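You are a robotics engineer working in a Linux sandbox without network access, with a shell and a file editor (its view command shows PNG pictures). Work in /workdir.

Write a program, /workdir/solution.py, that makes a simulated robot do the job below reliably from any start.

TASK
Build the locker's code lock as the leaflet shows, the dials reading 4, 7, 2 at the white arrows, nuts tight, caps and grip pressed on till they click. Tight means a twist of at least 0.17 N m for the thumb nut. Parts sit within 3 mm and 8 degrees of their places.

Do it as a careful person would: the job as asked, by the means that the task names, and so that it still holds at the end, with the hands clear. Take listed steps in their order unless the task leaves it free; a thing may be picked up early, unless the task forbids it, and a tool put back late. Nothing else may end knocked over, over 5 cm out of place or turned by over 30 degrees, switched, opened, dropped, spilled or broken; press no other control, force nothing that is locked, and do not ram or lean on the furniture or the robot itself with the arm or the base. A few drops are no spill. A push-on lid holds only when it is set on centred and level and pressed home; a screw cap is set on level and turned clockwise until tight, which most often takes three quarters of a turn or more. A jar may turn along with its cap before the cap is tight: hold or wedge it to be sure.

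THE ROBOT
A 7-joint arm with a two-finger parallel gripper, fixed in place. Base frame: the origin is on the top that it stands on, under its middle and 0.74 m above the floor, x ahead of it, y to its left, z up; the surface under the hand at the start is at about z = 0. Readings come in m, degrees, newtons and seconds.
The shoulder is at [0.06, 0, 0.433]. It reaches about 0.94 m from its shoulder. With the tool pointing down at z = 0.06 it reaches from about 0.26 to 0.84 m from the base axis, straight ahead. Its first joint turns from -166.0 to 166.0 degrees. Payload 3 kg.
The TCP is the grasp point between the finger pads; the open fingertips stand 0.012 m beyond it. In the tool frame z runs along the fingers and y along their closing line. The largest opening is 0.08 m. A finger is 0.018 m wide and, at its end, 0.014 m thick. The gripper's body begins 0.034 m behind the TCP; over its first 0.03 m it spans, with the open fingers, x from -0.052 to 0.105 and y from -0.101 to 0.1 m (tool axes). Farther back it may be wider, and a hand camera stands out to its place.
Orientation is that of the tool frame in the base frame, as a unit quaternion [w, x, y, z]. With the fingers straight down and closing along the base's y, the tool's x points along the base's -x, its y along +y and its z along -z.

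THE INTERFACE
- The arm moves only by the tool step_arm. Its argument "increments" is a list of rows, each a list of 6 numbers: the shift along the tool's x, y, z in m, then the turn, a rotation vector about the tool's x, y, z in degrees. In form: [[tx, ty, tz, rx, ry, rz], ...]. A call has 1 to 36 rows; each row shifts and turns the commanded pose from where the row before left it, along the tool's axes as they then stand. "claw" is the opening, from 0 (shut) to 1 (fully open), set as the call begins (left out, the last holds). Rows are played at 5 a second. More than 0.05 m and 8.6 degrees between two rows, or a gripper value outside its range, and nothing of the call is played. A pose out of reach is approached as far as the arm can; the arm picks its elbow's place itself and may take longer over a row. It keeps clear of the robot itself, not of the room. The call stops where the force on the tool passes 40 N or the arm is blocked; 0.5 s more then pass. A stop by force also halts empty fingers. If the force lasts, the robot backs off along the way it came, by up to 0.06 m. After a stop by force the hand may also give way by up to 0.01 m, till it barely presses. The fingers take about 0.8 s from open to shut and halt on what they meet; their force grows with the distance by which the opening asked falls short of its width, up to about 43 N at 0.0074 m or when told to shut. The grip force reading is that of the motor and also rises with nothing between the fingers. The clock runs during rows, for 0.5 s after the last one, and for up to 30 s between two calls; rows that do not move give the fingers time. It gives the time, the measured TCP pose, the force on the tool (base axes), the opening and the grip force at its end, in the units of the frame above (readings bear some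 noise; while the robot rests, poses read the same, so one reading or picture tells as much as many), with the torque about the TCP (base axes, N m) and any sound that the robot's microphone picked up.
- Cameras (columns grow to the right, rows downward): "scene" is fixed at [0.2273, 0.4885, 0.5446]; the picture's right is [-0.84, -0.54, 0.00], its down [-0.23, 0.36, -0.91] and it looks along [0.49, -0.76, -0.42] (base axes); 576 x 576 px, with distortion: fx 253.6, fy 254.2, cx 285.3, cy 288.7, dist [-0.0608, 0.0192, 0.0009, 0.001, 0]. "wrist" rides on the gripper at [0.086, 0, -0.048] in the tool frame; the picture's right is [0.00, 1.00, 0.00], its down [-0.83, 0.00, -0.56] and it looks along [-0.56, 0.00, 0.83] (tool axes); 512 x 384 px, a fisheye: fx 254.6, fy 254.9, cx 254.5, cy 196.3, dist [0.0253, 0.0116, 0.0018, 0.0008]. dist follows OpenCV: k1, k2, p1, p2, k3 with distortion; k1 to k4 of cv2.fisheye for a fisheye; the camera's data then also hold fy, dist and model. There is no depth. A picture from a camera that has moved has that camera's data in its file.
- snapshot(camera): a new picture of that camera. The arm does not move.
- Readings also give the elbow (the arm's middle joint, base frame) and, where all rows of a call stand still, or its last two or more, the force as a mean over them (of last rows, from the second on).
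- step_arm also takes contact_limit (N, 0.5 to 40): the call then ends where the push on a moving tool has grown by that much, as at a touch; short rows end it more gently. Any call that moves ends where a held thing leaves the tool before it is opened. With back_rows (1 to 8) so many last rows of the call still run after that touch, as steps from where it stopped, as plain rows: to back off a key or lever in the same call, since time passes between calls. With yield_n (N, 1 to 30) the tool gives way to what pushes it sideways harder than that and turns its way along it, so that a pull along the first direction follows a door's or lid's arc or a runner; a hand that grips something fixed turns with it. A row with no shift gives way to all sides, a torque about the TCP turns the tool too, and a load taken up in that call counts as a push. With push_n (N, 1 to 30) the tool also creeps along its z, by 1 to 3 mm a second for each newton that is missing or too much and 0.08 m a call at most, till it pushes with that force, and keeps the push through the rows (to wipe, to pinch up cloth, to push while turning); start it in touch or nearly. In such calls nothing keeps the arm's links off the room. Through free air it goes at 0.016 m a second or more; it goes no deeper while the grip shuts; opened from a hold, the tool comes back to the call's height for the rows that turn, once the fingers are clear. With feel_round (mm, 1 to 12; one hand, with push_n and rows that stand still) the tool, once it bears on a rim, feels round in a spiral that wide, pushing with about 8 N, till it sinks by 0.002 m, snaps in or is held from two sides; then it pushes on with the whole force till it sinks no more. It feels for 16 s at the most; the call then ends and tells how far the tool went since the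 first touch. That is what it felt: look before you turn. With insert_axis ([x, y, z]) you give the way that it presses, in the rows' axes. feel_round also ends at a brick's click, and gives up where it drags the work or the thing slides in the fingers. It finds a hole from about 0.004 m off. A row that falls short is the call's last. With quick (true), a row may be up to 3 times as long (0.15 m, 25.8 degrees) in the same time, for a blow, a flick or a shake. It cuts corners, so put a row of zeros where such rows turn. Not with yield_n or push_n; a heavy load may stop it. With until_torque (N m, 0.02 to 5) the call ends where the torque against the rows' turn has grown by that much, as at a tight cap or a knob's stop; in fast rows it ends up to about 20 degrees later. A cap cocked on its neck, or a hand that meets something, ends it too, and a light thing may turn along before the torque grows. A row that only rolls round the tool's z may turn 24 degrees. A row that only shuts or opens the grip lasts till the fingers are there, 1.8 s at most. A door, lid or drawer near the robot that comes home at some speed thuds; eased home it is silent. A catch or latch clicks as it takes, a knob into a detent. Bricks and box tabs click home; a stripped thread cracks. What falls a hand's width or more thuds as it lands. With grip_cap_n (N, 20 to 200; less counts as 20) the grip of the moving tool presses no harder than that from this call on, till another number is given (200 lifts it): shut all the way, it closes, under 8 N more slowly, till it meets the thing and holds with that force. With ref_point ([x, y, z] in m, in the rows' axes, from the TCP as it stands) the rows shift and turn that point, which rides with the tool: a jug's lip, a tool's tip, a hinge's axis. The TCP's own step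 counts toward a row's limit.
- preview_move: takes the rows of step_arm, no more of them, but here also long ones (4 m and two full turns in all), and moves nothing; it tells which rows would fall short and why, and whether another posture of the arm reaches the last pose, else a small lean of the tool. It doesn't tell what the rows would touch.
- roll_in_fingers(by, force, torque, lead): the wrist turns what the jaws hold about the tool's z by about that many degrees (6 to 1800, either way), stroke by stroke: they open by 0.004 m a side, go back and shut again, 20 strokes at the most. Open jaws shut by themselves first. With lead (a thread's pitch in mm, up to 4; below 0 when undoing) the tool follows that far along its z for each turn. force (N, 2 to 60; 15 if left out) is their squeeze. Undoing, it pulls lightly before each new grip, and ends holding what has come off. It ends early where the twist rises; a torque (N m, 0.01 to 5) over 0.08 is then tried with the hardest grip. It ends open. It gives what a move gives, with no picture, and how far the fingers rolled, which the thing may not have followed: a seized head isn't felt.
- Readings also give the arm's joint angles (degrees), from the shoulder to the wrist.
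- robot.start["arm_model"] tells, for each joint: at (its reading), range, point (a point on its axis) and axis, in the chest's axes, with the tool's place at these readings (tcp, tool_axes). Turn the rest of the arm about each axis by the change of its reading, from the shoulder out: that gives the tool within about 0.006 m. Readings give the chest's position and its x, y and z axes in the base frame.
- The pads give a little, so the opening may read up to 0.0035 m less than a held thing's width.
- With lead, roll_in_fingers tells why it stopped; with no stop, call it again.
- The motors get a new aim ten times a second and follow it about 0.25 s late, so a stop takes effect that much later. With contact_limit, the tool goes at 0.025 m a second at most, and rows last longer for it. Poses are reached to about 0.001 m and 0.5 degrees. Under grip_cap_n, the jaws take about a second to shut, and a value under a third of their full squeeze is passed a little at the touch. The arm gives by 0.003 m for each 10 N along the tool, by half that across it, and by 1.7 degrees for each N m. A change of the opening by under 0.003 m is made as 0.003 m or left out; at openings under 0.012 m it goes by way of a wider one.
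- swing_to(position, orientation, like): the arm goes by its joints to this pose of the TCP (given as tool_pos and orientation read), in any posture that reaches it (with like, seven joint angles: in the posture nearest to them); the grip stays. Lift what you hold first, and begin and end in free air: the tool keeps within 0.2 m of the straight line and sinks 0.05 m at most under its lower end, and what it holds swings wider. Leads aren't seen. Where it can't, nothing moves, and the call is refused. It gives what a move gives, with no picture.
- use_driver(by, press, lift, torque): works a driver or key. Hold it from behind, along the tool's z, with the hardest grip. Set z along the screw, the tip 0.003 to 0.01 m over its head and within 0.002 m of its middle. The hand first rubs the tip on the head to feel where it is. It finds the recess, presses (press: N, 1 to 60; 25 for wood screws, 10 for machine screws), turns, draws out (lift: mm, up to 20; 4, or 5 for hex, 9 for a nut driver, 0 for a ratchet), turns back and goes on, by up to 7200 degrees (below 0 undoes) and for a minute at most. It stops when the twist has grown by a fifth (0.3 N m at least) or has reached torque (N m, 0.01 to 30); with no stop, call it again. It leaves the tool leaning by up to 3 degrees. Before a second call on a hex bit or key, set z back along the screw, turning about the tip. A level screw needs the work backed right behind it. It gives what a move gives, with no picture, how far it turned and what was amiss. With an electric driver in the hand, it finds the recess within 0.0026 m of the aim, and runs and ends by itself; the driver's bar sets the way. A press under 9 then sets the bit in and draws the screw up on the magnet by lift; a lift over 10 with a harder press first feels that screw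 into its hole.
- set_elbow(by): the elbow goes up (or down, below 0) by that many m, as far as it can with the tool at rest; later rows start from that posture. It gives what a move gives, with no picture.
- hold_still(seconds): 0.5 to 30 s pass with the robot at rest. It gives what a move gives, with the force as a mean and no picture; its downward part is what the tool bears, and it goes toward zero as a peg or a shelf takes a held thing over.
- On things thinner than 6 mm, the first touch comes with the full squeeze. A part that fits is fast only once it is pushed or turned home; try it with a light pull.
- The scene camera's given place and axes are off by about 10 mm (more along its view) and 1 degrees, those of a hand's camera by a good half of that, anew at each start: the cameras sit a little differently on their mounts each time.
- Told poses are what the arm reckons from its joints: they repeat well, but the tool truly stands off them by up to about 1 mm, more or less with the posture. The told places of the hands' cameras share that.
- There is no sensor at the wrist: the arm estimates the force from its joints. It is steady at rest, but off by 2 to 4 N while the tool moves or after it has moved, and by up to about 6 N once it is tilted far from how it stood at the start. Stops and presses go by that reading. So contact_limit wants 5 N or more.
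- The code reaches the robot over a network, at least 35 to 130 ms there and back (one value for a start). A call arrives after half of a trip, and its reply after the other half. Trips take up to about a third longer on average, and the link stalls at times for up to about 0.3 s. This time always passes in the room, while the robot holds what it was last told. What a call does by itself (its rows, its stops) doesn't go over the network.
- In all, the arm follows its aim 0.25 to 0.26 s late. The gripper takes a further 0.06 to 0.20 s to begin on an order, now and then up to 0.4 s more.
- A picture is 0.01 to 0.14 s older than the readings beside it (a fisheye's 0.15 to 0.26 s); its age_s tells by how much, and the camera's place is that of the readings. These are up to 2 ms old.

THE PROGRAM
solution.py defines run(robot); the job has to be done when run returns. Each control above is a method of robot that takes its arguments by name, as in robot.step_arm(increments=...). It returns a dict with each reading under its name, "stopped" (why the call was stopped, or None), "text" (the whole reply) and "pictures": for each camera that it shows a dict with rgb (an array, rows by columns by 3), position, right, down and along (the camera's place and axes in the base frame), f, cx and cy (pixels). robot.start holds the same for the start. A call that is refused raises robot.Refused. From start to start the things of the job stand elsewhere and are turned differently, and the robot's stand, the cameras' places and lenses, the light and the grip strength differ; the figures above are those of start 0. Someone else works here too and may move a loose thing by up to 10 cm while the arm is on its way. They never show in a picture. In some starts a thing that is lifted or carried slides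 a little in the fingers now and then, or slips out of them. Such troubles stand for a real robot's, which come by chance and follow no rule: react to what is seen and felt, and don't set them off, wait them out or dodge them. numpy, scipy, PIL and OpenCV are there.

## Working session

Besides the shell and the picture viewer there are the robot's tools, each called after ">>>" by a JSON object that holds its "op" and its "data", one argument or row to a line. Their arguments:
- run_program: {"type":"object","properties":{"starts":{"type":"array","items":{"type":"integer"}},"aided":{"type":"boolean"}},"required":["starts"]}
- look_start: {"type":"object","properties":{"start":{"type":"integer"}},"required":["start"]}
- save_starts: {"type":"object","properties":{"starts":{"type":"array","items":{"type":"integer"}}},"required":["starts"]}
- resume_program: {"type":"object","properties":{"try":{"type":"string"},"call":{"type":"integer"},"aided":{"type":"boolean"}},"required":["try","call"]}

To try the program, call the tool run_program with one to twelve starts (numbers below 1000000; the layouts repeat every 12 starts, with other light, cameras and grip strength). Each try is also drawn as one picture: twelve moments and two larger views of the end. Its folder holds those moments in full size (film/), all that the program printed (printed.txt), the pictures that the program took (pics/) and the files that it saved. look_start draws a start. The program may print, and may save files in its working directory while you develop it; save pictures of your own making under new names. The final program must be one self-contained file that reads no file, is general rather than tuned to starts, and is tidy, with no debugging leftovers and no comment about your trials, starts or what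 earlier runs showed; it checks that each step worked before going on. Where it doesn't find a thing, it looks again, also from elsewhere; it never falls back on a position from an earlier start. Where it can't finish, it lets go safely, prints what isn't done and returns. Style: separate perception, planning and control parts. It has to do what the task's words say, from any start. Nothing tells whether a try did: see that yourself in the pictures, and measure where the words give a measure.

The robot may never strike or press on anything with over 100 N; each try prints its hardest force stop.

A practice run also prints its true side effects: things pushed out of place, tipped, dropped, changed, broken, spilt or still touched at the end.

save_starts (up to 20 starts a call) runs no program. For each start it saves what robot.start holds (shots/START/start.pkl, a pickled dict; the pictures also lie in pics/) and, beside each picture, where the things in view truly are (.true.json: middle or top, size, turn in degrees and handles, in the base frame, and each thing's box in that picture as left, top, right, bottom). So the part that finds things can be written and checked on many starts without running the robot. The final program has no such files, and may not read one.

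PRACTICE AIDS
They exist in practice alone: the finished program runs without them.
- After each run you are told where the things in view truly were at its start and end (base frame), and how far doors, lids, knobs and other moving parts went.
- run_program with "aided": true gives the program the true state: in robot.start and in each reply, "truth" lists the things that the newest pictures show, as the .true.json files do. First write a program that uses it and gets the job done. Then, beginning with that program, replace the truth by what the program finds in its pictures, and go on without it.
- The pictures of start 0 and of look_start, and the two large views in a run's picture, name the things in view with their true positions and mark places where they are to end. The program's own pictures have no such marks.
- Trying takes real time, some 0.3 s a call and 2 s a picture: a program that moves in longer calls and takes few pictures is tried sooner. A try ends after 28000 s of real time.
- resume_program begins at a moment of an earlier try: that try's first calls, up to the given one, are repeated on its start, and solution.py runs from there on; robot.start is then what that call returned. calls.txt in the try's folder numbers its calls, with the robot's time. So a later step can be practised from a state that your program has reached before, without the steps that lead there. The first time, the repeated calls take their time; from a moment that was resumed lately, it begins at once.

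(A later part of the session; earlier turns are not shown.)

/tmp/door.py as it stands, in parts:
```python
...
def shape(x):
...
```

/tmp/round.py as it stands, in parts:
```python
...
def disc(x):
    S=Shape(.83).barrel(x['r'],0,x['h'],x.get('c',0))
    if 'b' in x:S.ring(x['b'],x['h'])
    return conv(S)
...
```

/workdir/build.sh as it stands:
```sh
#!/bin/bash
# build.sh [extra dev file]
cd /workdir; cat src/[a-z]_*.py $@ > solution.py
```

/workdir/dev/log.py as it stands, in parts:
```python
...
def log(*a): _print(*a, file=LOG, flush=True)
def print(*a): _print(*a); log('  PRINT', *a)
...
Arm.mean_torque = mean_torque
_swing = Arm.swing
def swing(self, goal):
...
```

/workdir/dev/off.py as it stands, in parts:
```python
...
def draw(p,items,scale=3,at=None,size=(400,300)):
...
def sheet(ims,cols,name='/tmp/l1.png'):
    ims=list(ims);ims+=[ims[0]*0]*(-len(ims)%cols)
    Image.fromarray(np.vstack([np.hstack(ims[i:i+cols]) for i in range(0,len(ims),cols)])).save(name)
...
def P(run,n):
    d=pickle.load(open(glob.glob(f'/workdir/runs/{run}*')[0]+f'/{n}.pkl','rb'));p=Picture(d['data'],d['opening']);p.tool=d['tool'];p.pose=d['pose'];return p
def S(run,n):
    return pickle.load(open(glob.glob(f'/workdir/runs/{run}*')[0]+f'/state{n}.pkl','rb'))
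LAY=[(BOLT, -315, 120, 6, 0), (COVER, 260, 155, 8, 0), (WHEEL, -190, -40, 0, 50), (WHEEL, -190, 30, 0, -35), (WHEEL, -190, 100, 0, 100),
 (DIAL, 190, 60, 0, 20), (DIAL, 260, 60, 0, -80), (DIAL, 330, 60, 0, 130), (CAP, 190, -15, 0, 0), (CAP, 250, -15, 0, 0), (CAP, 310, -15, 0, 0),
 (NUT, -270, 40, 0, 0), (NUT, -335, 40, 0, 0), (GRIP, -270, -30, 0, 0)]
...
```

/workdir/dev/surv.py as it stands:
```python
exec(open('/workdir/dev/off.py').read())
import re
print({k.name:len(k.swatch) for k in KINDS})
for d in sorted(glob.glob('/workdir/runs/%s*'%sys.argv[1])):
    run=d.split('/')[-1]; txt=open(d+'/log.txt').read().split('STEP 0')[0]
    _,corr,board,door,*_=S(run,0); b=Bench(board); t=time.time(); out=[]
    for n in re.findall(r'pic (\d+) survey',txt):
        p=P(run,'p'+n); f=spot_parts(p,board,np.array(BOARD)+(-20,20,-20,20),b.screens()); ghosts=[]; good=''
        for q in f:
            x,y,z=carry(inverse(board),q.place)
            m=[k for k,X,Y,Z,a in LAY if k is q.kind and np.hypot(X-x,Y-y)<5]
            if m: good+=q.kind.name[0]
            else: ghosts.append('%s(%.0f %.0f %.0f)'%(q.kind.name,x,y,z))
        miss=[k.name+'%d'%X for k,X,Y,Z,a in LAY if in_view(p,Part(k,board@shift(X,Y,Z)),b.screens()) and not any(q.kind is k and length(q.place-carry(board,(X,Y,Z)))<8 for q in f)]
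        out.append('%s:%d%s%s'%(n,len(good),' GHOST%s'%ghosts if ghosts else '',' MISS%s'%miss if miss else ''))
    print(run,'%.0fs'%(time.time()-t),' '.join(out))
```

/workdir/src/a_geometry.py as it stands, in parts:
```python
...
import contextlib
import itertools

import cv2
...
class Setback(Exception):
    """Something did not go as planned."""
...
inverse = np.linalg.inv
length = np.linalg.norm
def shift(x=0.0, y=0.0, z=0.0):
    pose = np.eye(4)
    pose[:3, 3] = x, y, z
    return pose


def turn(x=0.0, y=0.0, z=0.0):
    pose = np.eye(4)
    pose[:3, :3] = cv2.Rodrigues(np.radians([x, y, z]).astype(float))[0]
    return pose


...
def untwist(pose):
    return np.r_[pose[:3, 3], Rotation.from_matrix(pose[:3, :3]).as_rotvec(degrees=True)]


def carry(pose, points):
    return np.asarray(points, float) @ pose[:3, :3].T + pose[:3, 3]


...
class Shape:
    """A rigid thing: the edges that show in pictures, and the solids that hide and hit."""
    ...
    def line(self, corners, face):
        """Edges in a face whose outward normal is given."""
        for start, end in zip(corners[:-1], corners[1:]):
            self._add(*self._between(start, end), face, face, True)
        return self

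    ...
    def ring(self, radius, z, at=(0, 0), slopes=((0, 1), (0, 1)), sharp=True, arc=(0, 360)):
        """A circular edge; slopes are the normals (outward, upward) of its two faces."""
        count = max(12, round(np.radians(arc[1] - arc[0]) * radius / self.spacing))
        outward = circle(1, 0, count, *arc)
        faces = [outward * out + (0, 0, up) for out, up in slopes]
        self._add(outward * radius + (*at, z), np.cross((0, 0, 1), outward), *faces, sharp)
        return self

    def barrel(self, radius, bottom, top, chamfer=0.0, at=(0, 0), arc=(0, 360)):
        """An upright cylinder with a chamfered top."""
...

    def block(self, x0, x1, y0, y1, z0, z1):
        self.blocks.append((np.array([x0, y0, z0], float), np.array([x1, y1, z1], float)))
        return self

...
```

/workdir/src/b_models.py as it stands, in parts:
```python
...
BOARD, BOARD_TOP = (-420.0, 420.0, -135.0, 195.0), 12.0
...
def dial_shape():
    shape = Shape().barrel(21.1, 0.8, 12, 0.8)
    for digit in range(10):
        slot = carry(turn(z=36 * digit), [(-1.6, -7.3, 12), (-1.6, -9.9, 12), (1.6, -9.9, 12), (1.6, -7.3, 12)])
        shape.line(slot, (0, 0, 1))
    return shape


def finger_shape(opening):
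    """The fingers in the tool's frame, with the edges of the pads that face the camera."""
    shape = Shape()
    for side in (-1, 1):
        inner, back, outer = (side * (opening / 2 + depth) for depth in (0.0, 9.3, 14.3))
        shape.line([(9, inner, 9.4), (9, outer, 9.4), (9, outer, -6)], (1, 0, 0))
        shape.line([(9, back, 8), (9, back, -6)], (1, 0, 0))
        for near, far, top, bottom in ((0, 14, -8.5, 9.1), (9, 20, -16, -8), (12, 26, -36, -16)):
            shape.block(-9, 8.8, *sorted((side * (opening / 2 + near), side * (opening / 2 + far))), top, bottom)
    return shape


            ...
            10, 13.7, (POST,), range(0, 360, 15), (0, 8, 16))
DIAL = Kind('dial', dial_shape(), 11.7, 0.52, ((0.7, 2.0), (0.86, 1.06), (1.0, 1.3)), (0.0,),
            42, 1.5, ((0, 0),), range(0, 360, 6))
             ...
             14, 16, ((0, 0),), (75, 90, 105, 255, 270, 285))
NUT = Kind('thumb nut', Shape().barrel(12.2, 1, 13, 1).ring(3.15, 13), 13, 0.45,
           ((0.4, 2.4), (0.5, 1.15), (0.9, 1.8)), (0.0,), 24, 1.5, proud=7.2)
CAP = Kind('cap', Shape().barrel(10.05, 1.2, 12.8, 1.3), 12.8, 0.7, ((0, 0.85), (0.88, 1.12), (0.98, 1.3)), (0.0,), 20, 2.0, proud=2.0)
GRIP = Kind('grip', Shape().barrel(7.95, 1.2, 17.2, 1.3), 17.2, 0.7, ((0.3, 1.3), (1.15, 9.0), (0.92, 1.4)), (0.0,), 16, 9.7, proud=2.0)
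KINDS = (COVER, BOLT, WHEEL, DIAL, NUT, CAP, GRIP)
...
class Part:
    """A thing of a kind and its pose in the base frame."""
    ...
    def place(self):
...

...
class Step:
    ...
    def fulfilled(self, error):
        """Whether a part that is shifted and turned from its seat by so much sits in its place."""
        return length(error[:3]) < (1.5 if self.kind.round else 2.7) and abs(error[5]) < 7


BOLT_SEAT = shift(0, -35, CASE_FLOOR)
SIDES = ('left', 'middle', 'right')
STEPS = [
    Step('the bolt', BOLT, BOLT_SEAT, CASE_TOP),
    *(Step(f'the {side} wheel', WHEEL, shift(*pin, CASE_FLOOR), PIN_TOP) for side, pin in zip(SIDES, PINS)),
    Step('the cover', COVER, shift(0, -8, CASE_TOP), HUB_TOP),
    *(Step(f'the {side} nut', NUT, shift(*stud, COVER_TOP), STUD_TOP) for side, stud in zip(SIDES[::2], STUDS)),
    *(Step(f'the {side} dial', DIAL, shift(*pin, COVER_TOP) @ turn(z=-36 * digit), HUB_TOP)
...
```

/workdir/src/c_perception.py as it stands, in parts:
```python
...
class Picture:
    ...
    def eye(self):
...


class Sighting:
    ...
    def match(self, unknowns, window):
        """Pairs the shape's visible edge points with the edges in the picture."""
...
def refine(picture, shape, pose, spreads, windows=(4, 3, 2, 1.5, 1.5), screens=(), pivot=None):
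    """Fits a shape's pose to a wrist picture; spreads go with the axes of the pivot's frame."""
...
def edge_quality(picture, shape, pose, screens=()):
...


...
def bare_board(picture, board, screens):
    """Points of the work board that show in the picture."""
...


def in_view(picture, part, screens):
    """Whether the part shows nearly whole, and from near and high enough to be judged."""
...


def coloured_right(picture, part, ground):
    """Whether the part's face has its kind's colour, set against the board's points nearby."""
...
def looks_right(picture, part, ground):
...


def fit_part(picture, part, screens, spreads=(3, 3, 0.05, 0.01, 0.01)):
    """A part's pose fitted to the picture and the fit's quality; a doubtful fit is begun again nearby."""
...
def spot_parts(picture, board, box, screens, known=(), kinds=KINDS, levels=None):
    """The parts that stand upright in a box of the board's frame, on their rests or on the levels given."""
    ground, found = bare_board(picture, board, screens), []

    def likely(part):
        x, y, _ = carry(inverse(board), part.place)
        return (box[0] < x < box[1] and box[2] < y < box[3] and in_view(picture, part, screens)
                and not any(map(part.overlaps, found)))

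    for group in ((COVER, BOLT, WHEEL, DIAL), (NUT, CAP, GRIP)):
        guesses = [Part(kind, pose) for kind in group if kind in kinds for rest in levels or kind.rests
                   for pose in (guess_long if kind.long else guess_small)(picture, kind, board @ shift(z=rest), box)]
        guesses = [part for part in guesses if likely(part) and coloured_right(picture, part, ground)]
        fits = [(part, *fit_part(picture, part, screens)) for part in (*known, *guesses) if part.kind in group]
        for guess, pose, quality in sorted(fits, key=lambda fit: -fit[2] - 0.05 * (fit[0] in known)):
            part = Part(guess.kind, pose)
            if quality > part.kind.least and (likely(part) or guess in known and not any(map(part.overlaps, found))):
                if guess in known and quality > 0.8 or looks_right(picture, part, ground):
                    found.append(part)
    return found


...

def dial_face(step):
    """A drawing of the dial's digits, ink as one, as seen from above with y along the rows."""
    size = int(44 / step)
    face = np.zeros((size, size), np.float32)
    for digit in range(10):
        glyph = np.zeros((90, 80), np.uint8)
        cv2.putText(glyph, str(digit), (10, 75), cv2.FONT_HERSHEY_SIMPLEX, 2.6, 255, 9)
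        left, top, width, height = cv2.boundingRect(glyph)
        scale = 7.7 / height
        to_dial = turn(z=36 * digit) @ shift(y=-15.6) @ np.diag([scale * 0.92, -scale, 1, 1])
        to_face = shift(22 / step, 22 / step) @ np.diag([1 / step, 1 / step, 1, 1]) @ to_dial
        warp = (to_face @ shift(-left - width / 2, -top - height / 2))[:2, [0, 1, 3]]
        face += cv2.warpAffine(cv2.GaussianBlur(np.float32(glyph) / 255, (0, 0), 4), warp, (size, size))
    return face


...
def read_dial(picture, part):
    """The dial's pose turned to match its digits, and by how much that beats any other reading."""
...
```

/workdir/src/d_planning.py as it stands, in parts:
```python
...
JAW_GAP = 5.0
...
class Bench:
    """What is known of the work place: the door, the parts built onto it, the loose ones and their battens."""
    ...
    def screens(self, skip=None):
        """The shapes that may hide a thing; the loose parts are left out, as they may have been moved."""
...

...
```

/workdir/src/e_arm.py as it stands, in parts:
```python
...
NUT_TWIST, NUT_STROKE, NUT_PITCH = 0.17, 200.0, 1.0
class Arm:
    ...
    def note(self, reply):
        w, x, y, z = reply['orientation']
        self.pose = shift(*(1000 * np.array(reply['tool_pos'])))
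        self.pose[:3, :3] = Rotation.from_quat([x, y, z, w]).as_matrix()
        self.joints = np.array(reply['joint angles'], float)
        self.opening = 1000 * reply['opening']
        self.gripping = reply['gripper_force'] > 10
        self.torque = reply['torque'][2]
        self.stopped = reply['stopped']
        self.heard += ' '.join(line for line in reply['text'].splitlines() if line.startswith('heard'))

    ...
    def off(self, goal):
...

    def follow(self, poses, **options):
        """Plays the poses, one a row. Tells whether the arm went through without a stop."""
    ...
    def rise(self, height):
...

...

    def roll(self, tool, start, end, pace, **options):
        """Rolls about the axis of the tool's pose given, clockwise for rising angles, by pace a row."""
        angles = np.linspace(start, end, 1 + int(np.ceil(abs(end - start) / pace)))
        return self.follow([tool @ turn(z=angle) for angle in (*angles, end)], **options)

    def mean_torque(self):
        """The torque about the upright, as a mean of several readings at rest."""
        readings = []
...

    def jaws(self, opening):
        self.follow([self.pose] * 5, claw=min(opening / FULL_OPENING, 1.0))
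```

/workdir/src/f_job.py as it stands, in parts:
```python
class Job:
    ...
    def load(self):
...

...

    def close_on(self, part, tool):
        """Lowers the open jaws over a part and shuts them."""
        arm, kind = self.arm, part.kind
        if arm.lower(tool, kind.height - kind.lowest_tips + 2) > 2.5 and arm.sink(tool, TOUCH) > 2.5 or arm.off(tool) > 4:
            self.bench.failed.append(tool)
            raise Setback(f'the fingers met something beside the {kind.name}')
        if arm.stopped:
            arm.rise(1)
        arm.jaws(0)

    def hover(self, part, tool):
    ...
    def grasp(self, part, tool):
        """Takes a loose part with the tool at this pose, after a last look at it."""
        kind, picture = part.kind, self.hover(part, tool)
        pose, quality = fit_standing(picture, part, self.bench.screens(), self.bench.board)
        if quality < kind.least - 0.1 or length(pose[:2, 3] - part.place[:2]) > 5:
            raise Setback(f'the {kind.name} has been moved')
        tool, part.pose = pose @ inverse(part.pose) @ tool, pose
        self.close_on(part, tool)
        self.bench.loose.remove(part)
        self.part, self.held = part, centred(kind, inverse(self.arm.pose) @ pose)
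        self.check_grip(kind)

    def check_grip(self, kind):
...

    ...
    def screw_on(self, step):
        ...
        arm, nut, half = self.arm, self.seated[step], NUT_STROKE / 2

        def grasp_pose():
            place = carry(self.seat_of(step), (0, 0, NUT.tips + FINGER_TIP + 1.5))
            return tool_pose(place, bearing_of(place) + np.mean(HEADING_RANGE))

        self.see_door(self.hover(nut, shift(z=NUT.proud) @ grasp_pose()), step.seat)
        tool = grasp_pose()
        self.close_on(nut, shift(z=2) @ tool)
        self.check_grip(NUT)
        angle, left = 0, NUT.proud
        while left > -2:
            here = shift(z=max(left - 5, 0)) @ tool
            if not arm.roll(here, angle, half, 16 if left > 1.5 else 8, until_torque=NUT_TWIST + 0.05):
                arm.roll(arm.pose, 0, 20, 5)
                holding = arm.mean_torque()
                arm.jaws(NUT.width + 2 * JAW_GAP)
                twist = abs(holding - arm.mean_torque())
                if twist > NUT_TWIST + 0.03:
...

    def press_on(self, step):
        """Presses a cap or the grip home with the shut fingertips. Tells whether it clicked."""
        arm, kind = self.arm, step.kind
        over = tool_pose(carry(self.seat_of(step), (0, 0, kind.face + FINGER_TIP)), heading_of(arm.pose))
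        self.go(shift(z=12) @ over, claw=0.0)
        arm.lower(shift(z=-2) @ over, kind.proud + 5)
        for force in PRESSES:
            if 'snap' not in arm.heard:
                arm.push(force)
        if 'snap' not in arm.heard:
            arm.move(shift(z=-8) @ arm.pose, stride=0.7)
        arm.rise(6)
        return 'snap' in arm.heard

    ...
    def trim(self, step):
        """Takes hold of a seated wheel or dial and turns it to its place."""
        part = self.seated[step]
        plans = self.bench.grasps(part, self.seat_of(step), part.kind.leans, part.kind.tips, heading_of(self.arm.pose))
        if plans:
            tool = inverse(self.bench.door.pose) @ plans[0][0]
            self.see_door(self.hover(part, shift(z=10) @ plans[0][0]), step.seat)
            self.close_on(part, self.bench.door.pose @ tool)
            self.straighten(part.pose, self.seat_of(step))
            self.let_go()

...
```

>>> {"op": "resume_program", "data": {
  "try": "026_start32",
  "call": 201
}}

```text
start 32: the program ran to its end; ended at 3639 s after 1954 calls; force stops 1, the hardest at 40 N; side effects: none; picture: runs/027_start32/film.png
truly, at the start (base frame, m): small locker door middle [0.559, 0.154, 0.042], turned -177.0 degrees; lock bolt middle [0.88, 0.051, 0.035], turned -177.0 degrees; lock cover middle [0.308, -0.016, 0.024], turned -177.0 degrees; notched wheel middle [0.746, 0.204, 0.029], turned -127.0 degrees; number dial middle [0.372, 0.082, 0.018], turned -157.0 degrees; notched wheel middle [0.75, 0.134, 0.029], turned 148.0 degrees; number dial middle [0.303, 0.078, 0.018], turned 103.0 degrees; notched wheel middle [0.754, 0.065, 0.029], turned -77.0 degrees; number dial middle [0.233, 0.074, 0.018], turned -47.0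 degrees; dial cap middle [0.368, 0.157, 0.019], turned -177.0 degrees; dial cap middle [0.308, 0.154, 0.019], turned -177.0 degrees; dial cap middle [0.248, 0.15, 0.019], turned -177.0 degrees; thumb nut middle [0.83, 0.129, 0.019], turned -177.0 degrees; thumb nut middle [0.895, 0.133, 0.019], turned -177.0 degrees; bolt grip middle [0.826, 0.199, 0.021], turned -177.0 degrees; cream work board middle [0.56, 0.124, 0.01], turned -177.0 degrees
truly, at the end (base frame, m): small locker door middle [0.56, 0.154, 0.042], turned -178.0 degrees; lock bolt middle [0.559, 0.188, 0.046], turned -178.0 degrees; lock cover middle [0.56, 0.163, 0.046], turned -178.0 degrees; number dial middle [0.611, 0.155, 0.056], turned 36.0 degrees; number dial middle [0.561, 0.152, 0.056], turned -70.0 degrees; number dial middle [0.511, 0.149, 0.056], turned 110.0 degrees; dial cap middle [0.61, 0.154, 0.069], turned -163.0 degrees; dial cap middle [0.56, 0.152, 0.069], turned -178.0 degrees; dial cap middle [0.51, 0.15, 0.069], turned 107.0 degrees; thumb nut middle [0.656, 0.165, 0.056], turned 100.0 degrees; thumb nut middle [0.464, 0.157, 0.056], turned 42.0 degrees; bolt grip middle [0.534, 0.178, 0.061], turned 75.0 degrees; cream work board middle [0.561, 0.124, 0.01], turned -177.0 degrees; code lock leaflet middle [0.547, -0.213, 0.133], turned -179.0 degrees
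the left nut: the left nut is not fast yet
the left nut: the left nut is not fast yet
the left nut: the left nut is not fast yet
the left nut is tightened with 0.21 N m
the right nut: the thumb nut is no longer where it was seen
the right nut: the thumb nut is no longer where it was seen
the right nut: the thumb nut is no longer where it was seen
the right nut: the thumb nut is no longer where it was seen
the right nut: the right nut is not fast yet
the right nut: the right nut is not fast yet
the right nut is tightened with 0.23 N m
the right dial: the dial is no longer where it was seen
the grip: the grip is not seen in its place
the grip: the grip is not seen in its place
the grip: the grip is not seen in its place
The lock is built.
```

```bash
cd /workdir && awk '/STEP 5/{n++} n==1' runs/027_start32/log.txt | cut -c1-150 | head -90
```

```text
STEP 5 the left nut call~8 t 470.5
  pic 4 inspect c12 J 22 66 -8 69 -10 42 -97
    gone ['grip(-271 -31 -0)'] new []
  pic 5 grasp c14 J 12 80 -3 47 -6 51 -108
    fit fit_standing 0.3 0.0 0.8 -0.0 0.0 0.0 q 0.52
    sink 6.0 err -0.1 0.0 0.5 F 2.3 -0.6 1.7 
    sink 6.0 err 0.1 0.4 4.3 F 1.4 -0.8 2.4 stop
  pic 6 inspect c26 J 23 59 -20 82 10 53 -44
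  pic 7 grasp c28 J 13 52 -11 104 21 26 -61
    fit fit_standing 0.4 0.3 -0.2 -0.0 0.0 -0.0 q 0.65
    sink 6.0 err 0.3 0.2 0.5 F 0.0 -0.1 0.8 
  pic 8 aim c34 J 25 45 -9 108 14 28 -57
    held 0.5 -0.0 13.8 change -0.1 -0.1 -0.2 0.0 -0.0 -0.0 q 0.75
    see_door 0.5 0.6 0.1 -0.0 -0.0 -0.1 q 0.77
    sink 6.0 err -0.1 -0.0 8.6 F 1.0 -1.2 1.4 stop
  pic 9 screw_on c41 J 27 45 -11 108 15 28 -54
    see_door -0.1 0.0 0.1 -0.0 -0.0 -0.0 q 0.76
    sink 6.0 err 0.0 -0.1 0.3 F 1.0 -1.1 2.2 
    roll 0>100 -0.0 0.5 0.1 -0.1 0.1 100.4 F -3.9 0.5 2.1 T 0.08 op 22.4 J 42 53 -26 104 41 33 30
    roll -100>100 -0.2 1.2 0.2 -0.2 0.0 100.2 F -1.4 -3.0 2.3 T 0.12 op 23.2 J 42 53 -25 104 40 32 30
    roll -100>100 -0.3 0.7 -0.6 -0.2 -0.1 100.0 F 0.5 -0.1 2.1 T -0.06 op 22.4 J 41 52 -25 105 39 32 30
    roll -100>100 -0.0 -0.1 0.0 -0.0 -0.2 99.9 F 2.9 -2.4 -0.6 T -0.02 op 23.2 J 42 53 -26 104 41 32 29
    roll -100>100 -0.3 0.8 -0.2 -0.1 -0.1 99.9 F -1.1 -0.8 0.9 T 0.06 op 22.4 J 42 53 -25 104 40 32 30
    roll -100>100 -0.3 1.5 0.7 -0.1 0.1 100.4 F -1.1 0.1 -2.4 T -0.01 op 23.2 J 41 53 -24 104 39 32 31
    roll -100>100 -0.3 1.0 -0.2 -0.1 -0.1 100.4 F 1.7 0.7 -0.9 T -0.04 op 22.4 J 40 52 -24 104 38 31 31
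    roll -100>100 -0.2 0.2 0.2 -0.2 -0.1 100.1 F 2.5 0.2 0.4 T -0.17 op 23.2 J 41 53 -24 104 39 32 30
    roll -100>100 -0.2 -0.0 0.7 -0.2 -0.1 99.9 F 3.2 0.7 -3.0 T 0.10 op 22.4 J 40 52 -24 104 38 31 31
    roll -100>100 -0.1 -0.1 0.5 -0.4 -0.1 99.9 F 2.7 -0.1 1.1 T -0.09 op 23.0 J 40 52 -24 104 39 32 30
    roll -100>100 -0.3 -0.1 0.9 0.2 -0.0 100.0 F 1.1 -1.7 -1.8 T 0.06 op 22.3 J 42 53 -25 104 39 32 30
    roll -100>100 -0.1 0.0 -0.1 0.1 -0.2 99.6 F 3.0 -2.2 1.0 T 0.25 op 22.7 J 41 53 -25 104 39 32 30
    roll -100>100 -0.1 -0.2 0.0 -0.2 -0.2 99.8 F 1.7 -1.4 0.8 T 0.27 op 22.7 J 41 53 -25 104 40 32 30
    roll -100>100 -0.4 0.6 -0.1 0.1 -0.4 99.2 F 2.4 -1.8 1.0 T 0.29 op 22.6 J 42 53 -25 104 40 31 29
    roll -100>100 -0.3 -0.1 -0.1 0.0 0.0 99.3 F 1.3 -2.6 0.1 T 0.37 op 22.6 J 42 53 -25 104 40 32 29
    roll -100>100 -0.3 -0.1 -0.4 -0.2 -0.2 99.3 F 2.5 -3.0 0.5 T 0.28 op 22.4 J 42 53 -26 104 41 32 28
    roll -100>100 -0.1 0.9 0.3 -0.2 0.0 99.2 F 1.1 -0.6 0.5 T 0.33 op 22.4 J 42 53 -26 104 41 32 28
    roll -100>100 -0.2 -0.2 0.0 0.1 -0.1 99.3 F 3.1 -0.8 -0.4 T 0.41 op 22.4 J 42 53 -26 104 41 32 28
  SETBACK the left nut is not fast yet
  PRINT the left nut: the left nut is not fast yet
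```

```bash
cd /workdir && awk '/STEP 6/{n++} n>=1 && n<=4' runs/027_start32/log.txt | cut -c1-170 | head -30; echo ...; awk '/STEP 9 /{n++} n>=1' runs/027_start32/log.txt | cut -c1-150 | head -14;  echo ...; awk '/STEP 13/{n++} n>=1' runs/027_start32/log.txt | cut -c1-150 | head -60
```

```text
STEP 6 the right nut call~1175 t 2251.5
  pic 14 inspect c1177 J 8 71 9 60 -28 41 -120
    gone ['thumb nut(-335 40 0)'] new ['grip(-270 -31 -0)']
  SETBACK the thumb nut is no longer where it was seen
  PRINT the right nut: the thumb nut is no longer where it was seen
STEP 6 the right nut call~1178 t 2258.3
  pic 15 survey c1182 J 8 59 2 58 -2 63 -62
    gone [] new ['thumb nut(-335 39 -0)']
  pic 16 inspect c1186 J 16 70 -4 61 -10 38 -128
    gone ['thumb nut(-335 39 -0)'] new []
  SETBACK the thumb nut is no longer where it was seen
  PRINT the right nut: the thumb nut is no longer where it was seen
STEP 6 the right nut call~1187 t 2283.6
  pic 17 survey c1191 J 8 59 1 58 -1 63 -62
    gone [] new ['thumb nut(-334 39 -0)']
  pic 18 inspect c1195 J 17 70 -5 61 -10 38 -128
    gone ['thumb nut(-334 39 -0)'] new []
  SETBACK the thumb nut is no longer where it was seen
  PRINT the right nut: the thumb nut is no longer where it was seen
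STEP 6 the right nut call~1196 t 2309.2
  pic 19 survey c1200 J 8 59 1 58 -1 63 -61
    gone [] new ['thumb nut(-335 39 -0)']
  pic 20 inspect c1204 J 16 71 -4 60 -10 39 -128
    gone ['thumb nut(-335 39 -0)'] new []
  SETBACK the thumb nut is no longer where it was seen
  PRINT the right nut: the thumb nut is no longer where it was seen
...
STEP 9 the right dial call~1737 t 3254.3
  pic 41 inspect c1741 J 9 22 7 166 8 7 6
    gone ['dial(330 60 -0)'] new []
  SETBACK the dial is no longer where it was seen
  PRINT the right dial: the dial is no longer where it was seen
STEP 9 the right dial call~1742 t 3265.9
  pic 42 survey c1744 J 13 -8 13 166 4 51 -0
    gone [] new ['dial(329 59 -0)']
  pic 43 inspect c1746 J 16 22 2 165 -13 8 10
    orient 0.3 0.0 -0.0 -0.0 -0.0 130.0
  pic 44 grasp c1751 J 10 32 13 161 83 13 -28
    fit fit_standing 0.1 0.5 -0.7 -0.0 0.0 -0.0 q 0.78
    sink 6.0 err -0.1 0.0 -0.7 F 2.7 -3.4 1.5 
    sink 6.0 err 0.1 0.2 2.1 F -0.4 -1.9 1.5 stop
...
STEP 13 the grip call~1860 t 3482.3
  pic 61 inspect c1864 J 27 72 -8 57 -9 50 -92
  pic 62 grasp c1868 J 17 72 -3 64 -2 28 -165
    fit fit_standing 0.1 0.2 -0.2 -0.0 -0.0 -0.0 q 0.77
    sink 6.0 err -0.2 0.4 -0.5 F 1.1 0.7 1.7 
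    sink 6.0 err 0.7 1.1 2.1 F 1.9 -1.2 2.7 stop
  pic 63 inspect c1882 J 10 57 -0 82 -12 53 -31
  pic 64 grasp c1884 J -2 49 5 106 -8 26 -40
    fit fit_standing 2.3 0.1 -1.7 -0.0 0.0 0.0 q 0.92
    sink 6.0 err 0.6 -0.1 0.2 F 0.1 -2.1 2.8 
  pic 65 aim c1890 J 9 33 9 132 -18 16 -43
    held 0.4 0.1 22.0 change 0.0 0.1 -0.7 -0.0 -0.9 0.0 q 0.94
    see_door 0.1 0.3 -0.1 0.0 -0.0 -0.1 q 0.85
    post 0.8 -0.2 -0.0 -0.0 0.0 0.0
    sink 6.0 err 0.2 -0.4 10.7 F 1.2 -1.1 2.9 stop
    sink 12.0 err 0.6 0.3 10.3 F 0.9 -1.8 0.0 stop
    sink 6.0 err 0.2 -0.3 2.8 F -0.1 -2.2 2.4 stop
    sink 6.0 err 0.1 0.1 4.2 F -0.8 -0.7 0.9 stop
    !! t3561 None ['heard: snap'] op 0.0 at 535.1 180.4 82.8
    push 18.0 {} 0.7 0.4 -1.0 F -5.2 -2.3 19.7
  pic 66 see_seated c1907 J 7 29 12 132 -17 20 -43
    see_door -0.1 -0.1 -0.2 -0.0 -0.0 0.0 q 0.88
    fit see_seated -1.3 -1.6 -4.6 -0.0 -0.0 -0.0 q 0.80
    fit see_seated -1.3 -1.6 -5.6 -0.0 -0.0 0.0 q 0.82
    fit see_seated -1.2 -1.5 -6.4 -0.0 -0.0 0.0 q 0.81
  pic 67 see_seated c1911 J 18 26 2 137 -4 17 -173
    see_door 0.2 0.1 0.2 0.0 -0.0 0.0 q 0.93
    fit see_seated -1.1 1.1 0.8 -0.0 -0.0 -0.0 q 0.92
    fit see_seated -1.2 1.1 -0.1 -0.0 -0.0 -0.0 q 0.91
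    fit see_seated -1.2 1.1 -1.0 -0.0 -0.0 -0.0 q 0.91
  pic 68 see_seated c1915 J 22 28 0 133 0 19 -56
    see_door -0.1 -0.2 -0.1 -0.0 -0.0 0.1 q 0.88
    fit see_seated -1.3 -0.9 -3.6 -0.0 -0.0 -0.0 q 0.82
    fit see_seated -1.3 -1.1 -4.9 -0.0 -0.0 -0.0 q 0.80
    fit see_seated -1.3 -1.0 -5.7 -0.0 -0.0 -0.0 q 0.81
  SETBACK the grip is not seen in its place
  PRINT the grip: the grip is not seen in its place
STEP 13 the grip call~1916 t 3581.0
  pic 69 see_seated c1919 J 23 28 -1 132 -0 19 -55
    see_door -0.1 -0.3 -0.0 -0.0 -0.0 -0.0 q 0.89
    fit see_seated -1.0 -1.0 -3.8 -0.0 -0.0 -0.0 q 0.80
    fit see_seated -1.0 -1.0 -4.7 -0.0 -0.0 -0.0 q 0.80
    fit see_seated -1.0 -0.9 -5.5 -0.0 -0.0 -0.0 q 0.82
  pic 70 see_seated c1923 J 17 26 3 136 -4 18 -174
    see_door 0.1 0.5 0.1 0.0 0.0 -0.0 q 0.94
    fit see_seated -0.7 1.3 0.4 -0.0 -0.0 -0.0 q 0.89
    fit see_seated -0.9 1.2 -0.4 -0.0 -0.0 -0.0 q 0.90
    fit see_seated -0.9 1.2 -1.4 -0.0 -0.0 -0.0 q 0.89
  pic 71 see_seated c1927 J 21 28 1 132 -2 20 -54
    see_door -0.1 -0.2 -0.1 -0.0 -0.0 0.0 q 0.90
    fit see_seated -0.9 -0.9 -3.7 -0.0 -0.0 -0.0 q 0.79
    fit see_seated -0.9 -0.8 -4.6 -0.0 -0.0 -0.0 q 0.79
    fit see_seated -0.9 -0.8 -5.4 -0.0 -0.0 -0.0 q 0.79
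  SETBACK the grip is not seen in its place
  PRINT the grip: the grip is not seen in its place
STEP 13 the grip call~1928 t 3599.6
  pic 72 see_seated c1931 J 20 28 2 133 -1 19 -55
    see_door -0.2 -0.1 -0.1 -0.0 -0.0 -0.0 q 0.88
    fit see_seated -0.8 0.3 -1.8 -0.0 -0.0 -0.0 q 0.86
    fit see_seated -0.8 0.4 -2.7 -0.0 -0.0 -0.0 q 0.85
```

```bash
cd /workdir && grep -B2 -A3 "torque " runs/027_start32/log.txt | cut -c1-150 | head -24; python3 - <<'E'
exec(open('/workdir/dev/off.py').read())
run='027_start32'
ims=[]
st=S(run,6); board=st[2]
for n,k,pos in ((14,NUT,(-335,40,0)),(16,NUT,(-335,40,0)),(41,DIAL,(330,60,0)),(4,GRIP,(-270,-30,0))):
    p=P(run,'p%d'%n); part=Part(k,board@shift(*pos)); b=Bench(board)
    T,q=fit_part(p,part,b.screens()); g=bare_board(p,board,b.screens())
    print(n,k.name,untwist(inverse(part.pose)@T),q,in_view(p,part,b.screens()),coloured_right(p,Part(k,T),g),looks_right(p,Part(k,T),g))
    ims.append(draw(p,[(k.shape,T)],4,part.place,(330,300)))
door=S(run,13)[3]
for n in (66,67):
    p=P(run,'p%d'%n); T=door@STEPS[-1].seat; ims.append(draw(p,[(GRIP.shape,T)],5,T[:3,3],(330,300)))
sheet(ims,3)
E
```

```text
    see_door -0.2 0.2 0.2 -0.0 -0.0 -0.1 q 0.79
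    sink 6.0 err -0.1 -0.8 -0.5 F 1.4 -1.0 0.7 
    !! t765 stopped in row 5: the torque grew by the amount asked; the commanded pose is now the measured one [] op 22.6 at 655.6 166.7 67.4
    roll 0>100 -0.7 -0.2 0.2 0.1 -0.2 29.4 F 1.3 0.6 0.4 T 0.01 op 22.6 J 21 48 -5 106 8 26 -21
    roll 0>20 -0.2 -0.3 0.0 0.1 -0.1 19.4 F 1.5 -1.4 1.2 T 0.12 op 22.8 J 24 48 -8 106 14 26 -5
    torque -0.073
    torque 0.012
    !! t799 stopped in row 10: the torque grew by the amount asked; the commanded pose is now the measured one [] op 22.4 at 655.5 166.4 67.7
    roll -100>100 -0.4 -0.2 -0.3 0.2 0.1 27.2 F 0.5 -0.7 1.3 T 0.10 op 22.4 J 20 48 -4 106 7 26 -22
    roll 0>20 -0.1 0.2 -0.1 -0.2 -0.0 20.0 F 2.0 -1.6 2.1 T -0.02 op 22.9 J 24 48 -8 106 13 26 -6
    torque -0.075
    torque -0.073
    roll -100>100 -0.1 0.2 -0.3 0.1 -0.1 99.3 F 2.3 -0.5 0.4 T 0.13 op 22.4 J 33 50 -16 106 27 28 37
    roll -100>100 0.0 0.1 -0.6 -0.0 -0.2 99.5 F 2.7 -1.3 1.6 T 0.40 op 22.4 J 33 50 -16 106 27 28 37
    !! t852 stopped in row 4: the torque grew by the amount asked; the commanded pose is now the measured one [] op 22.3 at 655.4 165.8 66.0
    roll -100>100 0.2 -0.4 -0.1 0.0 0.0 -82.1 F 3.6 -2.2 0.5 T 0.18 op 22.3 J -1 50 15 106 -25 28 -111
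    roll 0>20 -0.6 -0.0 0.1 0.1 -0.1 19.9 F -0.4 -2.6 0.3 T -0.01 op 22.9 J 3 49 12 106 -20 27 -94
    torque -0.089
    torque -0.027
    !! t884 stopped in row 10: the torque grew by the amount asked; the commanded pose is now the measured one [] op 22.3 at 654.7 166.3 65.8
    roll -100>100 0.1 0.4 -0.0 0.1 0.2 25.4 F 0.5 -0.2 -0.1 T -0.04 op 22.3 J 20 48 -4 106 6 26 -23
    roll 0>20 -0.1 0.0 -0.0 -0.2 -0.0 19.9 F 1.4 -2.0 -0.9 T -0.01 op 23.0 J 23 48 -7 106 12 26 -7
    torque -0.285
    torque -0.157
14 thumb nut [-1.12 -0.41 -0.   -0.    0.   -0.  ] 0.4527897500879986 True True True
16 thumb nut [-0.77 -1.25 -0.   -0.    0.   -0.  ] 0.4239691676427462 True True True
41 dial [-0.76 -0.76 -0.01  0.   -0.    0.  ] 0.5013122274191706 True True True
4 grip [ 0.38 -0.63 -0.   -0.   -0.   -0.  ] 0.6298778215243953 True True True
```

View /tmp/l1.png

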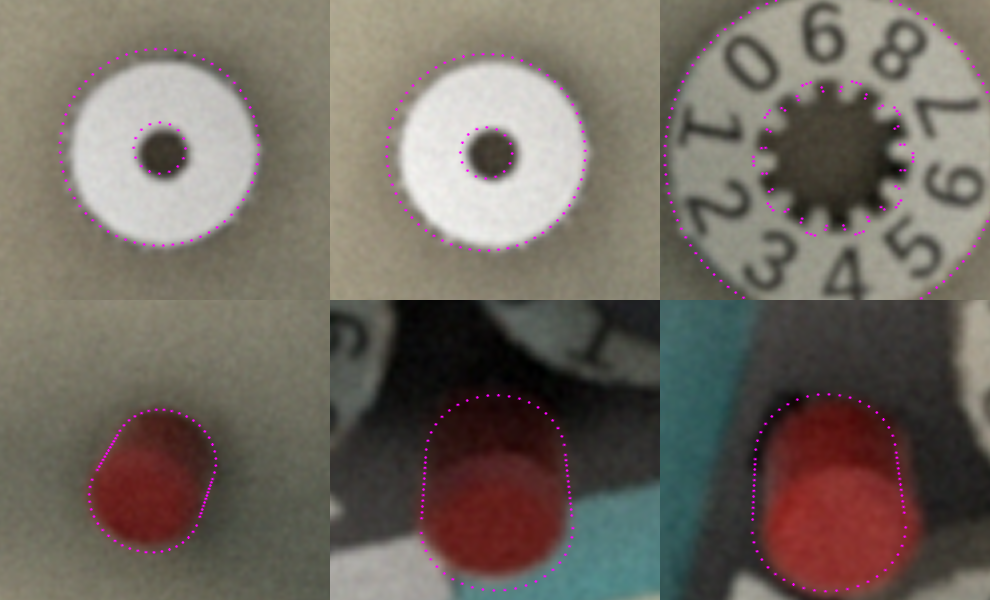

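```bash
cd /workdir && cat > dev/refit.py <<'E'
exec(open('/workdir/dev/off.py').read())
import re
kind={'nut':NUT,'cap':CAP,'grip':GRIP,'dial':DIAL}[sys.argv[1]]
data=[]
for run in ['023_start28','023_start30','023_start31','023_start32','023_start35','023_start37','026_start28','027_start32','021_start25','021_start26','022_start27']:
    txt=open(f'/workdir/runs/{run}/log.txt').read(); step=0
    board=pickle.load(open(sorted(glob.glob(f'/workdir/runs/{run}/state*.pkl'))[0],'rb'))[2]
    for l in txt.splitlines():
        if l.startswith('STEP'): step=int(l.split()[1])
        m=re.match(r'  pic (\d+) (inspect|grasp|survey)',l)
        if not m: continue
        mine=STEPS[step].kind is kind
        if not (mine or m[2]=='survey' and step==0): continue
        p=P(run,'p'+m[1])
        for k,X,Y,Z,a in LAY:
            part=Part(k,board@shift(X,Y,Z)@turn(z=a))
            if k is kind and in_view(p,part,[]) and (m[2]=='survey' or length(p.eye[:2]-part.place[:2])<(45 if m[2]=='inspect' else 100)):
                T,q=fit_part(p,part,[])
                if q>0.38 and looks_right(p,Part(k,T),bare_board(p,board,[])): data.append((m[2],p,T))
import random; random.seed(1); random.shuffle(data)
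groups={g:[d for d in data if d[0]==g][:14] for g in('inspect','grasp','survey')}
print({g:len(v) for g,v in groups.items()})
def make(R,H,c,b):
    s=Shape().barrel(R,b,H,c)
    if kind is NUT: s.ring(3.15,H)
    if kind is DIAL:
        for digit in range(10): s.line(carry(turn(z=36*digit),[(-1.6,-7.3,H),(-1.6,-9.9,H),(1.6,-9.9,H),(1.6,-7.3,H)]),(0,0,1))
    return s
def score(v):
    s=make(*v); return [np.array([refine(p,s,T,(2,2,0.5,.01,.01,.001),(2.5,2,1.5,1.5))[1] for _,p,T in groups[g]]) for g in groups]
v=list(kind.shape.barrels[0][2:3])+[kind.shape.points[:,2].max(),kind.shape.points[:,2].max()-kind.shape.barrels[0][4],kind.shape.barrels[0][3]]
def tot(v): return sum(x.mean() for x in score(v))
def show(v): print(np.round(v,2),' '.join('%s mean %.2f min %.2f'%(g,x.mean(),x.min()) for g,x in zip(groups,score(v))))
show(v); best=tot(v)
for it in range(3):
    for i,d in ((0,.2),(1,.4),(2,.3),(3,.4)):
        for sg in (-1,1):
            while True:
                w=list(v); w[i]+=sg*d
                if w[i]<-1e-6: break
                t=tot(w)
                if t>best+.003: v,best=w,t
                else: break
show(v)
E
(python3 dev/refit.py nut; python3 dev/refit.py cap) > /tmp/a.txt 2>&1 & (python3 dev/refit.py dial; python3 dev/refit.py grip) > /tmp/b.txt 2>&1; wait; cat /tmp/a.txt /tmp/b.txt
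```

```text
{'inspect': 14, 'grasp': 13, 'survey': 14}
[12.2 13.   1.   1. ] inspect mean 0.50 min 0.42 grasp mean 0.69 min 0.56 survey mean 0.75 min 0.67
[11.2 14.2  0.1  1. ] inspect mean 0.95 min 0.84 grasp mean 0.65 min 0.52 survey mean 0.81 min 0.75
{'inspect': 11, 'grasp': 14, 'survey': 14}
[10.05 12.8   1.3   1.2 ] inspect mean 0.93 min 0.88 grasp mean 0.90 min 0.80 survey mean 0.97 min 0.90
[10.05 12.8   1.3   1.2 ] inspect mean 0.93 min 0.88 grasp mean 0.90 min 0.80 survey mean 0.97 min 0.90
{'inspect': 14, 'grasp': 14, 'survey': 14}
[21.1 12.   0.8  0.8] inspect mean 0.85 min 0.78 grasp mean 0.79 min 0.62 survey mean 0.81 min 0.73
[21.1 11.2  0.8  0. ] inspect mean 0.87 min 0.82 grasp mean 0.79 min 0.64 survey mean 0.81 min 0.73
{'inspect': 3, 'grasp': 3, 'survey': 14}
[ 7.95 17.2   1.3   1.2 ] inspect mean 0.97 min 0.95 grasp mean 0.74 min 0.71 survey mean 0.87 min 0.78
[ 7.75 16.8   1.3   1.2 ] inspect mean 0.92 min 0.86 grasp mean 0.85 min 0.82 survey mean 0.96 min 0.91
```

```bash
cd /workdir && python3 - <<'E'
s=open('dev/refit.py').read()
s=s[:s.index('def make')]+'''
def make(R,H,r,b):
    s=Shape(); s.barrels.append((0,0,R,b,H-1)); s.ring(R,b,(0,0),((1,0),(0,-1)),False).ring(r,H).ring(3.15,H)
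    return s
def score(v):
    s=make(*v); return [np.array([refine(p,s,T,(2,2,0.5,.01,.01,.001),(2.5,2,1.5,1.5))[1] for _,p,T in groups[g]]) for g in groups]
v=[11.8,13,11.1,1]
'''+s[s.index('def tot'):].replace('(2,.3)','(2,.15)')
open('/tmp/r2.py','w').write(s)
E
python3 /tmp/r2.py nut
```

```text
{'inspect': 14, 'grasp': 13, 'survey': 14}
[11.8 13.  11.1  1. ] inspect mean 0.93 min 0.88 grasp mean 0.68 min 0.61 survey mean 0.80 min 0.74
[12.   13.   11.25  1.  ] inspect mean 0.96 min 0.86 grasp mean 0.68 min 0.60 survey mean 0.81 min 0.76
```

```bash
cd /workdir && cat > dev/ed.py <<'E'
def sub(p,a,b):
    p='/workdir/src/'+p if '/' not in p else p
    s=open(p).read(); assert s.count(a)==1,(p,s.count(a),a); open(p,'w').write(s.replace(a,b))
def between(p,a,b,new):
    p='/workdir/src/'+p if '/' not in p else p
    s=open(p).read(); i=s.index(a); j=len(s) if b is None else s.index(b,i+1); open(p,'w').write(s[:i]+new+s[j:])
E
python3 - <<'E'
exec(open('/workdir/dev/ed.py').read())
sub('b_models.py','def finger_shape(','''def nut_shape():
    shape = Shape().ring(12, 1, slopes=((1, 0), (0, -1)), sharp=False).ring(11.2, 13).ring(3.15, 13)
    shape.barrels.append((0, 0, 12, 1, 12.5))
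    return shape


def finger_shape(''')
sub('b_models.py',"Shape().barrel(12.2, 1, 13, 1).ring(3.15, 13), 13, 0.45,","nut_shape(), 13, 0.52,")
sub('b_models.py',"barrel(7.95, 1.2, 17.2, 1.3), 17.2, 0.7,","barrel(7.8, 1.2, 17.0, 1.3), 17.0, 0.66,")
between('b_models.py',"        return length(error[:3]) < (1.5","\n\nBOLT_SEAT","        return length(error[:2]) < 2.8 and error[2] < (1.5 if self.kind is not GRIP else 2.5) and abs(error[5]) < 6\n")
sub('c_perception.py',"""        fits = [(part, *fit_part(picture, part, screens)) for part in (*known, *guesses) if part.kind in group]
""","""        fits = [(part, *fit_part(picture, Part(DIAL, read_dial(picture, part)[0]) if part.kind is DIAL else part, screens))
                for part in (*known, *guesses) if part.kind in group]
""")
sub('c_perception.py',"def dial_face(step):","@functools.cache\ndef dial_face(step):")
sub('a_geometry.py',"import itertools\n","import functools\nimport itertools\n")
between('f_job.py',"        angle, left = 0, NUT.proud","    def press_on",'''        start, left, stops = 0, NUT.proud, 0
        while left > -3:
            here = shift(z=max(left - 5, 0)) @ tool
            if not arm.roll(here, start, half, 8, claw=0.0, until_torque=NUT_TWIST + 0.05):
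                if 'torque' not in arm.stopped:
                    raise Setback(arm.stopped)
                stops += 1
                if stops == 2:
                    break
                arm.roll(arm.pose, 0, 35, 8)
            self.check_grip(NUT)
            arm.jaws(NUT.width + 2 * JAW_GAP)
            reached = untwist(inverse(here) @ arm.pose)[5]
            left -= NUT_PITCH * (reached - start) / 360
            start = -half + (start + 11) % 30
            arm.roll(here, reached, start, 20)
        arm.jaws(NUT.width + 2 * JAW_GAP)
        return stops == 2

''')
sub('f_job.py',"""        self.close_on(nut, shift(z=2) @ tool)
        self.check_grip(NUT)
""","""        self.reach_round(nut, shift(z=2) @ tool)
""")
sub('f_job.py','''    def close_on(self, part, tool):
        """Lowers the open jaws over a part and shuts them."""''','''    def reach_round(self, part, tool):
        """Lowers the open jaws over a part."""''')
sub('f_job.py',"""            arm.rise(1)
        arm.jaws(0)
""","""            arm.rise(1)
""")
sub('f_job.py',"        self.close_on(part, tool)\n","        self.reach_round(part, tool)\n        self.arm.jaws(0)\n")
sub('f_job.py',"            self.close_on(part, self.bench.door.pose @ tool)\n","            self.reach_round(part, self.bench.door.pose @ tool)\n            self.arm.jaws(0)\n")
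between('e_arm.py',"    def roll(","    def jaws",'''    def roll(self, tool, start, end, pace, **options):
        """Rolls about the axis of the tool's pose given, clockwise for rising angles, once the jaws have moved."""
        angles = np.linspace(start, end, 1 + int(np.ceil(abs(end - start) / pace)))
        wait = [start] * (5 if 'claw' in options else 0)
        return self.follow([tool @ turn(z=angle) for angle in (*wait, *angles, end)], **options)

''')
sub('e_arm.py',"        self.torque = reply['torque'][2]\n","")
between('/workdir/dev/log.py',"_mt = ","_swing =","")
sub('/workdir/dev/log.py',"self.torque","self.reply['torque'][2]")
E
rm dev/resume.txt; ./build.sh dev/log.py && python3 dev/surv.py 023
```

```text
{'cover': 324, 'bolt': 34, 'wheel': 172, 'dial': 280, 'thumb nut': 73, 'cap': 47, 'grip': 24}
023_start28 29s 8:2 9:7 10:6 11:6 GHOST['dial(181 61 0)'] MISS['dial190']
023_start30 28s 8:5 9:7 10:6 11:4 GHOST['dial(182 61 0)']
023_start31 19s 8:0 9:7 10:7
023_start32 18s 8:0 9:7 10:7
023_start35 19s 8:3 9:7 10:7
023_start37 17s 8:0 9:7 10:7
```

```bash
cd /workdir && python3 - <<'E'
exec(open('/workdir/dev/ed.py').read())
sub('f_job.py',"""        while left > -3:
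""","""        for stroke in range(int(360 * (NUT.proud + 4) / NUT_PITCH / NUT_STROKE)):
""")
sub('f_job.py',"start = -half + (start + 11) % 30","start = -half + 11 * stroke % 30")
exec(open('/workdir/dev/off.py').read())
run='023_start28'; board=S(run,0)[2]; b=Bench(board); p=P(run,'p11')
f=spot_parts(p,board,np.array(BOARD)+(-20,20,-20,20),b.screens())
for q in f: print(q.kind.name,carry(inverse(board),q.place),edge_quality(p,q.kind.shape,q.pose,b.screens()))
T=board@shift(190,60,0)@turn(z=20); print(fit_part(p,Part(DIAL,T),b.screens())[1], carry(inverse(board),p.eye))
g=[q for q in f if q.kind is DIAL and length(q.place-T[:3,3])<15][0]
sheet([draw(p,[(DIAL.shape,g.pose)],5,T[:3,3]),draw(p,[(DIAL.shape,T)],5,T[:3,3])],2)
E
./build.sh dev/log.py
```

```text
cover [259.63 153.91   7.98] 0.9170069519842216
dial [329.61  59.97  -0.  ] 0.7879211270037466
dial [258.96  59.8   -0.  ] 0.7257463233491286
dial [180.79  60.79   0.  ] 0.5306162222478754
cap [249.53 -15.04  -0.  ] 0.9784551539972397
cap [309.38 -15.07   0.  ] 0.9708183603763436
cap [189.56 -15.08  -0.  ] 0.968312531355318
0.7321198443369575 [382.08  36.15 198.95]
```

View /tmp/l1.png

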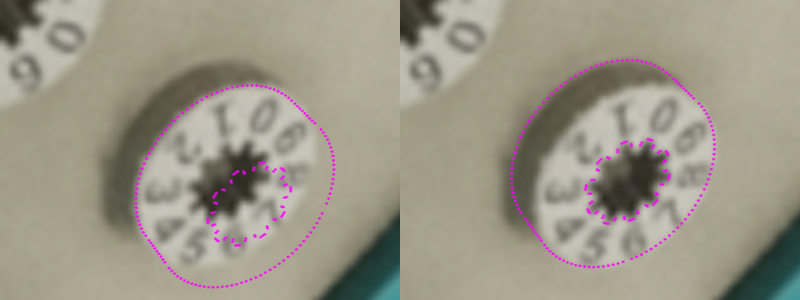

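```bash
cd /workdir && python3 - <<'E'
s=open('dev/refit.py').read()
s=s[:s.index('def make')]+'''
def make(R,H,r,b):
    s=Shape(); s.barrels.append((0,0,R,b,H-.5)); s.ring(R,b,(0,0),((1,0),(0,-1)),False).ring(r,H)
    for digit in range(10): s.line(carry(turn(z=36*digit),[(-1.6,-7.3,H),(-1.6,-9.9,H),(1.6,-9.9,H),(1.6,-7.3,H)]),(0,0,1))
    return s
def score(v):
    s=make(*v); return [np.array([refine(p,s,T,(2,2,0.5,.01,.01,.001),(2.5,2,1.5,1.5))[1] for _,p,T in groups[g]]) for g in groups]
v=[21,12,20.7,.8]
'''+s[s.index('def tot'):].replace('(2,.3)','(2,.15)')
open('/tmp/r2.py','w').write(s)
E
python3 /tmp/r2.py dial
```

```text
{'inspect': 14, 'grasp': 14, 'survey': 14}
[21.  12.  20.7  0.8] inspect mean 0.86 min 0.82 grasp mean 0.71 min 0.60 survey mean 0.81 min 0.74
[21.   11.6  20.85  0.  ] inspect mean 0.87 min 0.81 grasp mean 0.71 min 0.60 survey mean 0.82 min 0.76
```

```bash
cd /workdir && python3 - <<'E'
exec(open('/workdir/dev/ed.py').read())
sub('a_geometry.py',"    def block(self,",'''    def disc(self, radius, bottom, top, face_radius):
        """An upright cylinder whose upper face stands out clearly from its side."""
        self.barrels.append((0, 0, radius, bottom, top - 0.5))
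        return self.ring(radius, bottom, slopes=((1, 0), (0, -1)), sharp=False).ring(face_radius, top)

    def block(self,''')
between('b_models.py','def nut_shape','def finger_shape','')
sub('b_models.py',"nut_shape(), 13,","Shape().disc(12, 1, 13, 11.2).ring(3.15, 13), 13,")
sub('b_models.py',"Shape().barrel(21.1, 0.8, 12, 0.8)","Shape().disc(21, 0.4, 11.8, 20.8)")
sub('b_models.py',"[(-1.6, -7.3, 12), (-1.6, -9.9, 12), (1.6, -9.9, 12), (1.6, -7.3, 12)])","[(x, y, 11.8) for x, y in ((-1.6, -7.3), (-1.6, -9.9), (1.6, -9.9), (1.6, -7.3))])")
sub('b_models.py',"dial_shape(), 11.7, 0.52","dial_shape(), 11.8, 0.55")
E
./build.sh dev/log.py; python3 dev/surv.py 023_start[23][08]
```

```text
{'cover': 324, 'bolt': 34, 'wheel': 172, 'dial': 276, 'thumb nut': 73, 'cap': 47, 'grip': 24}
023_start28 28s 8:2 9:7 10:6 11:7
023_start30 28s 8:5 9:7 10:6 11:5
```

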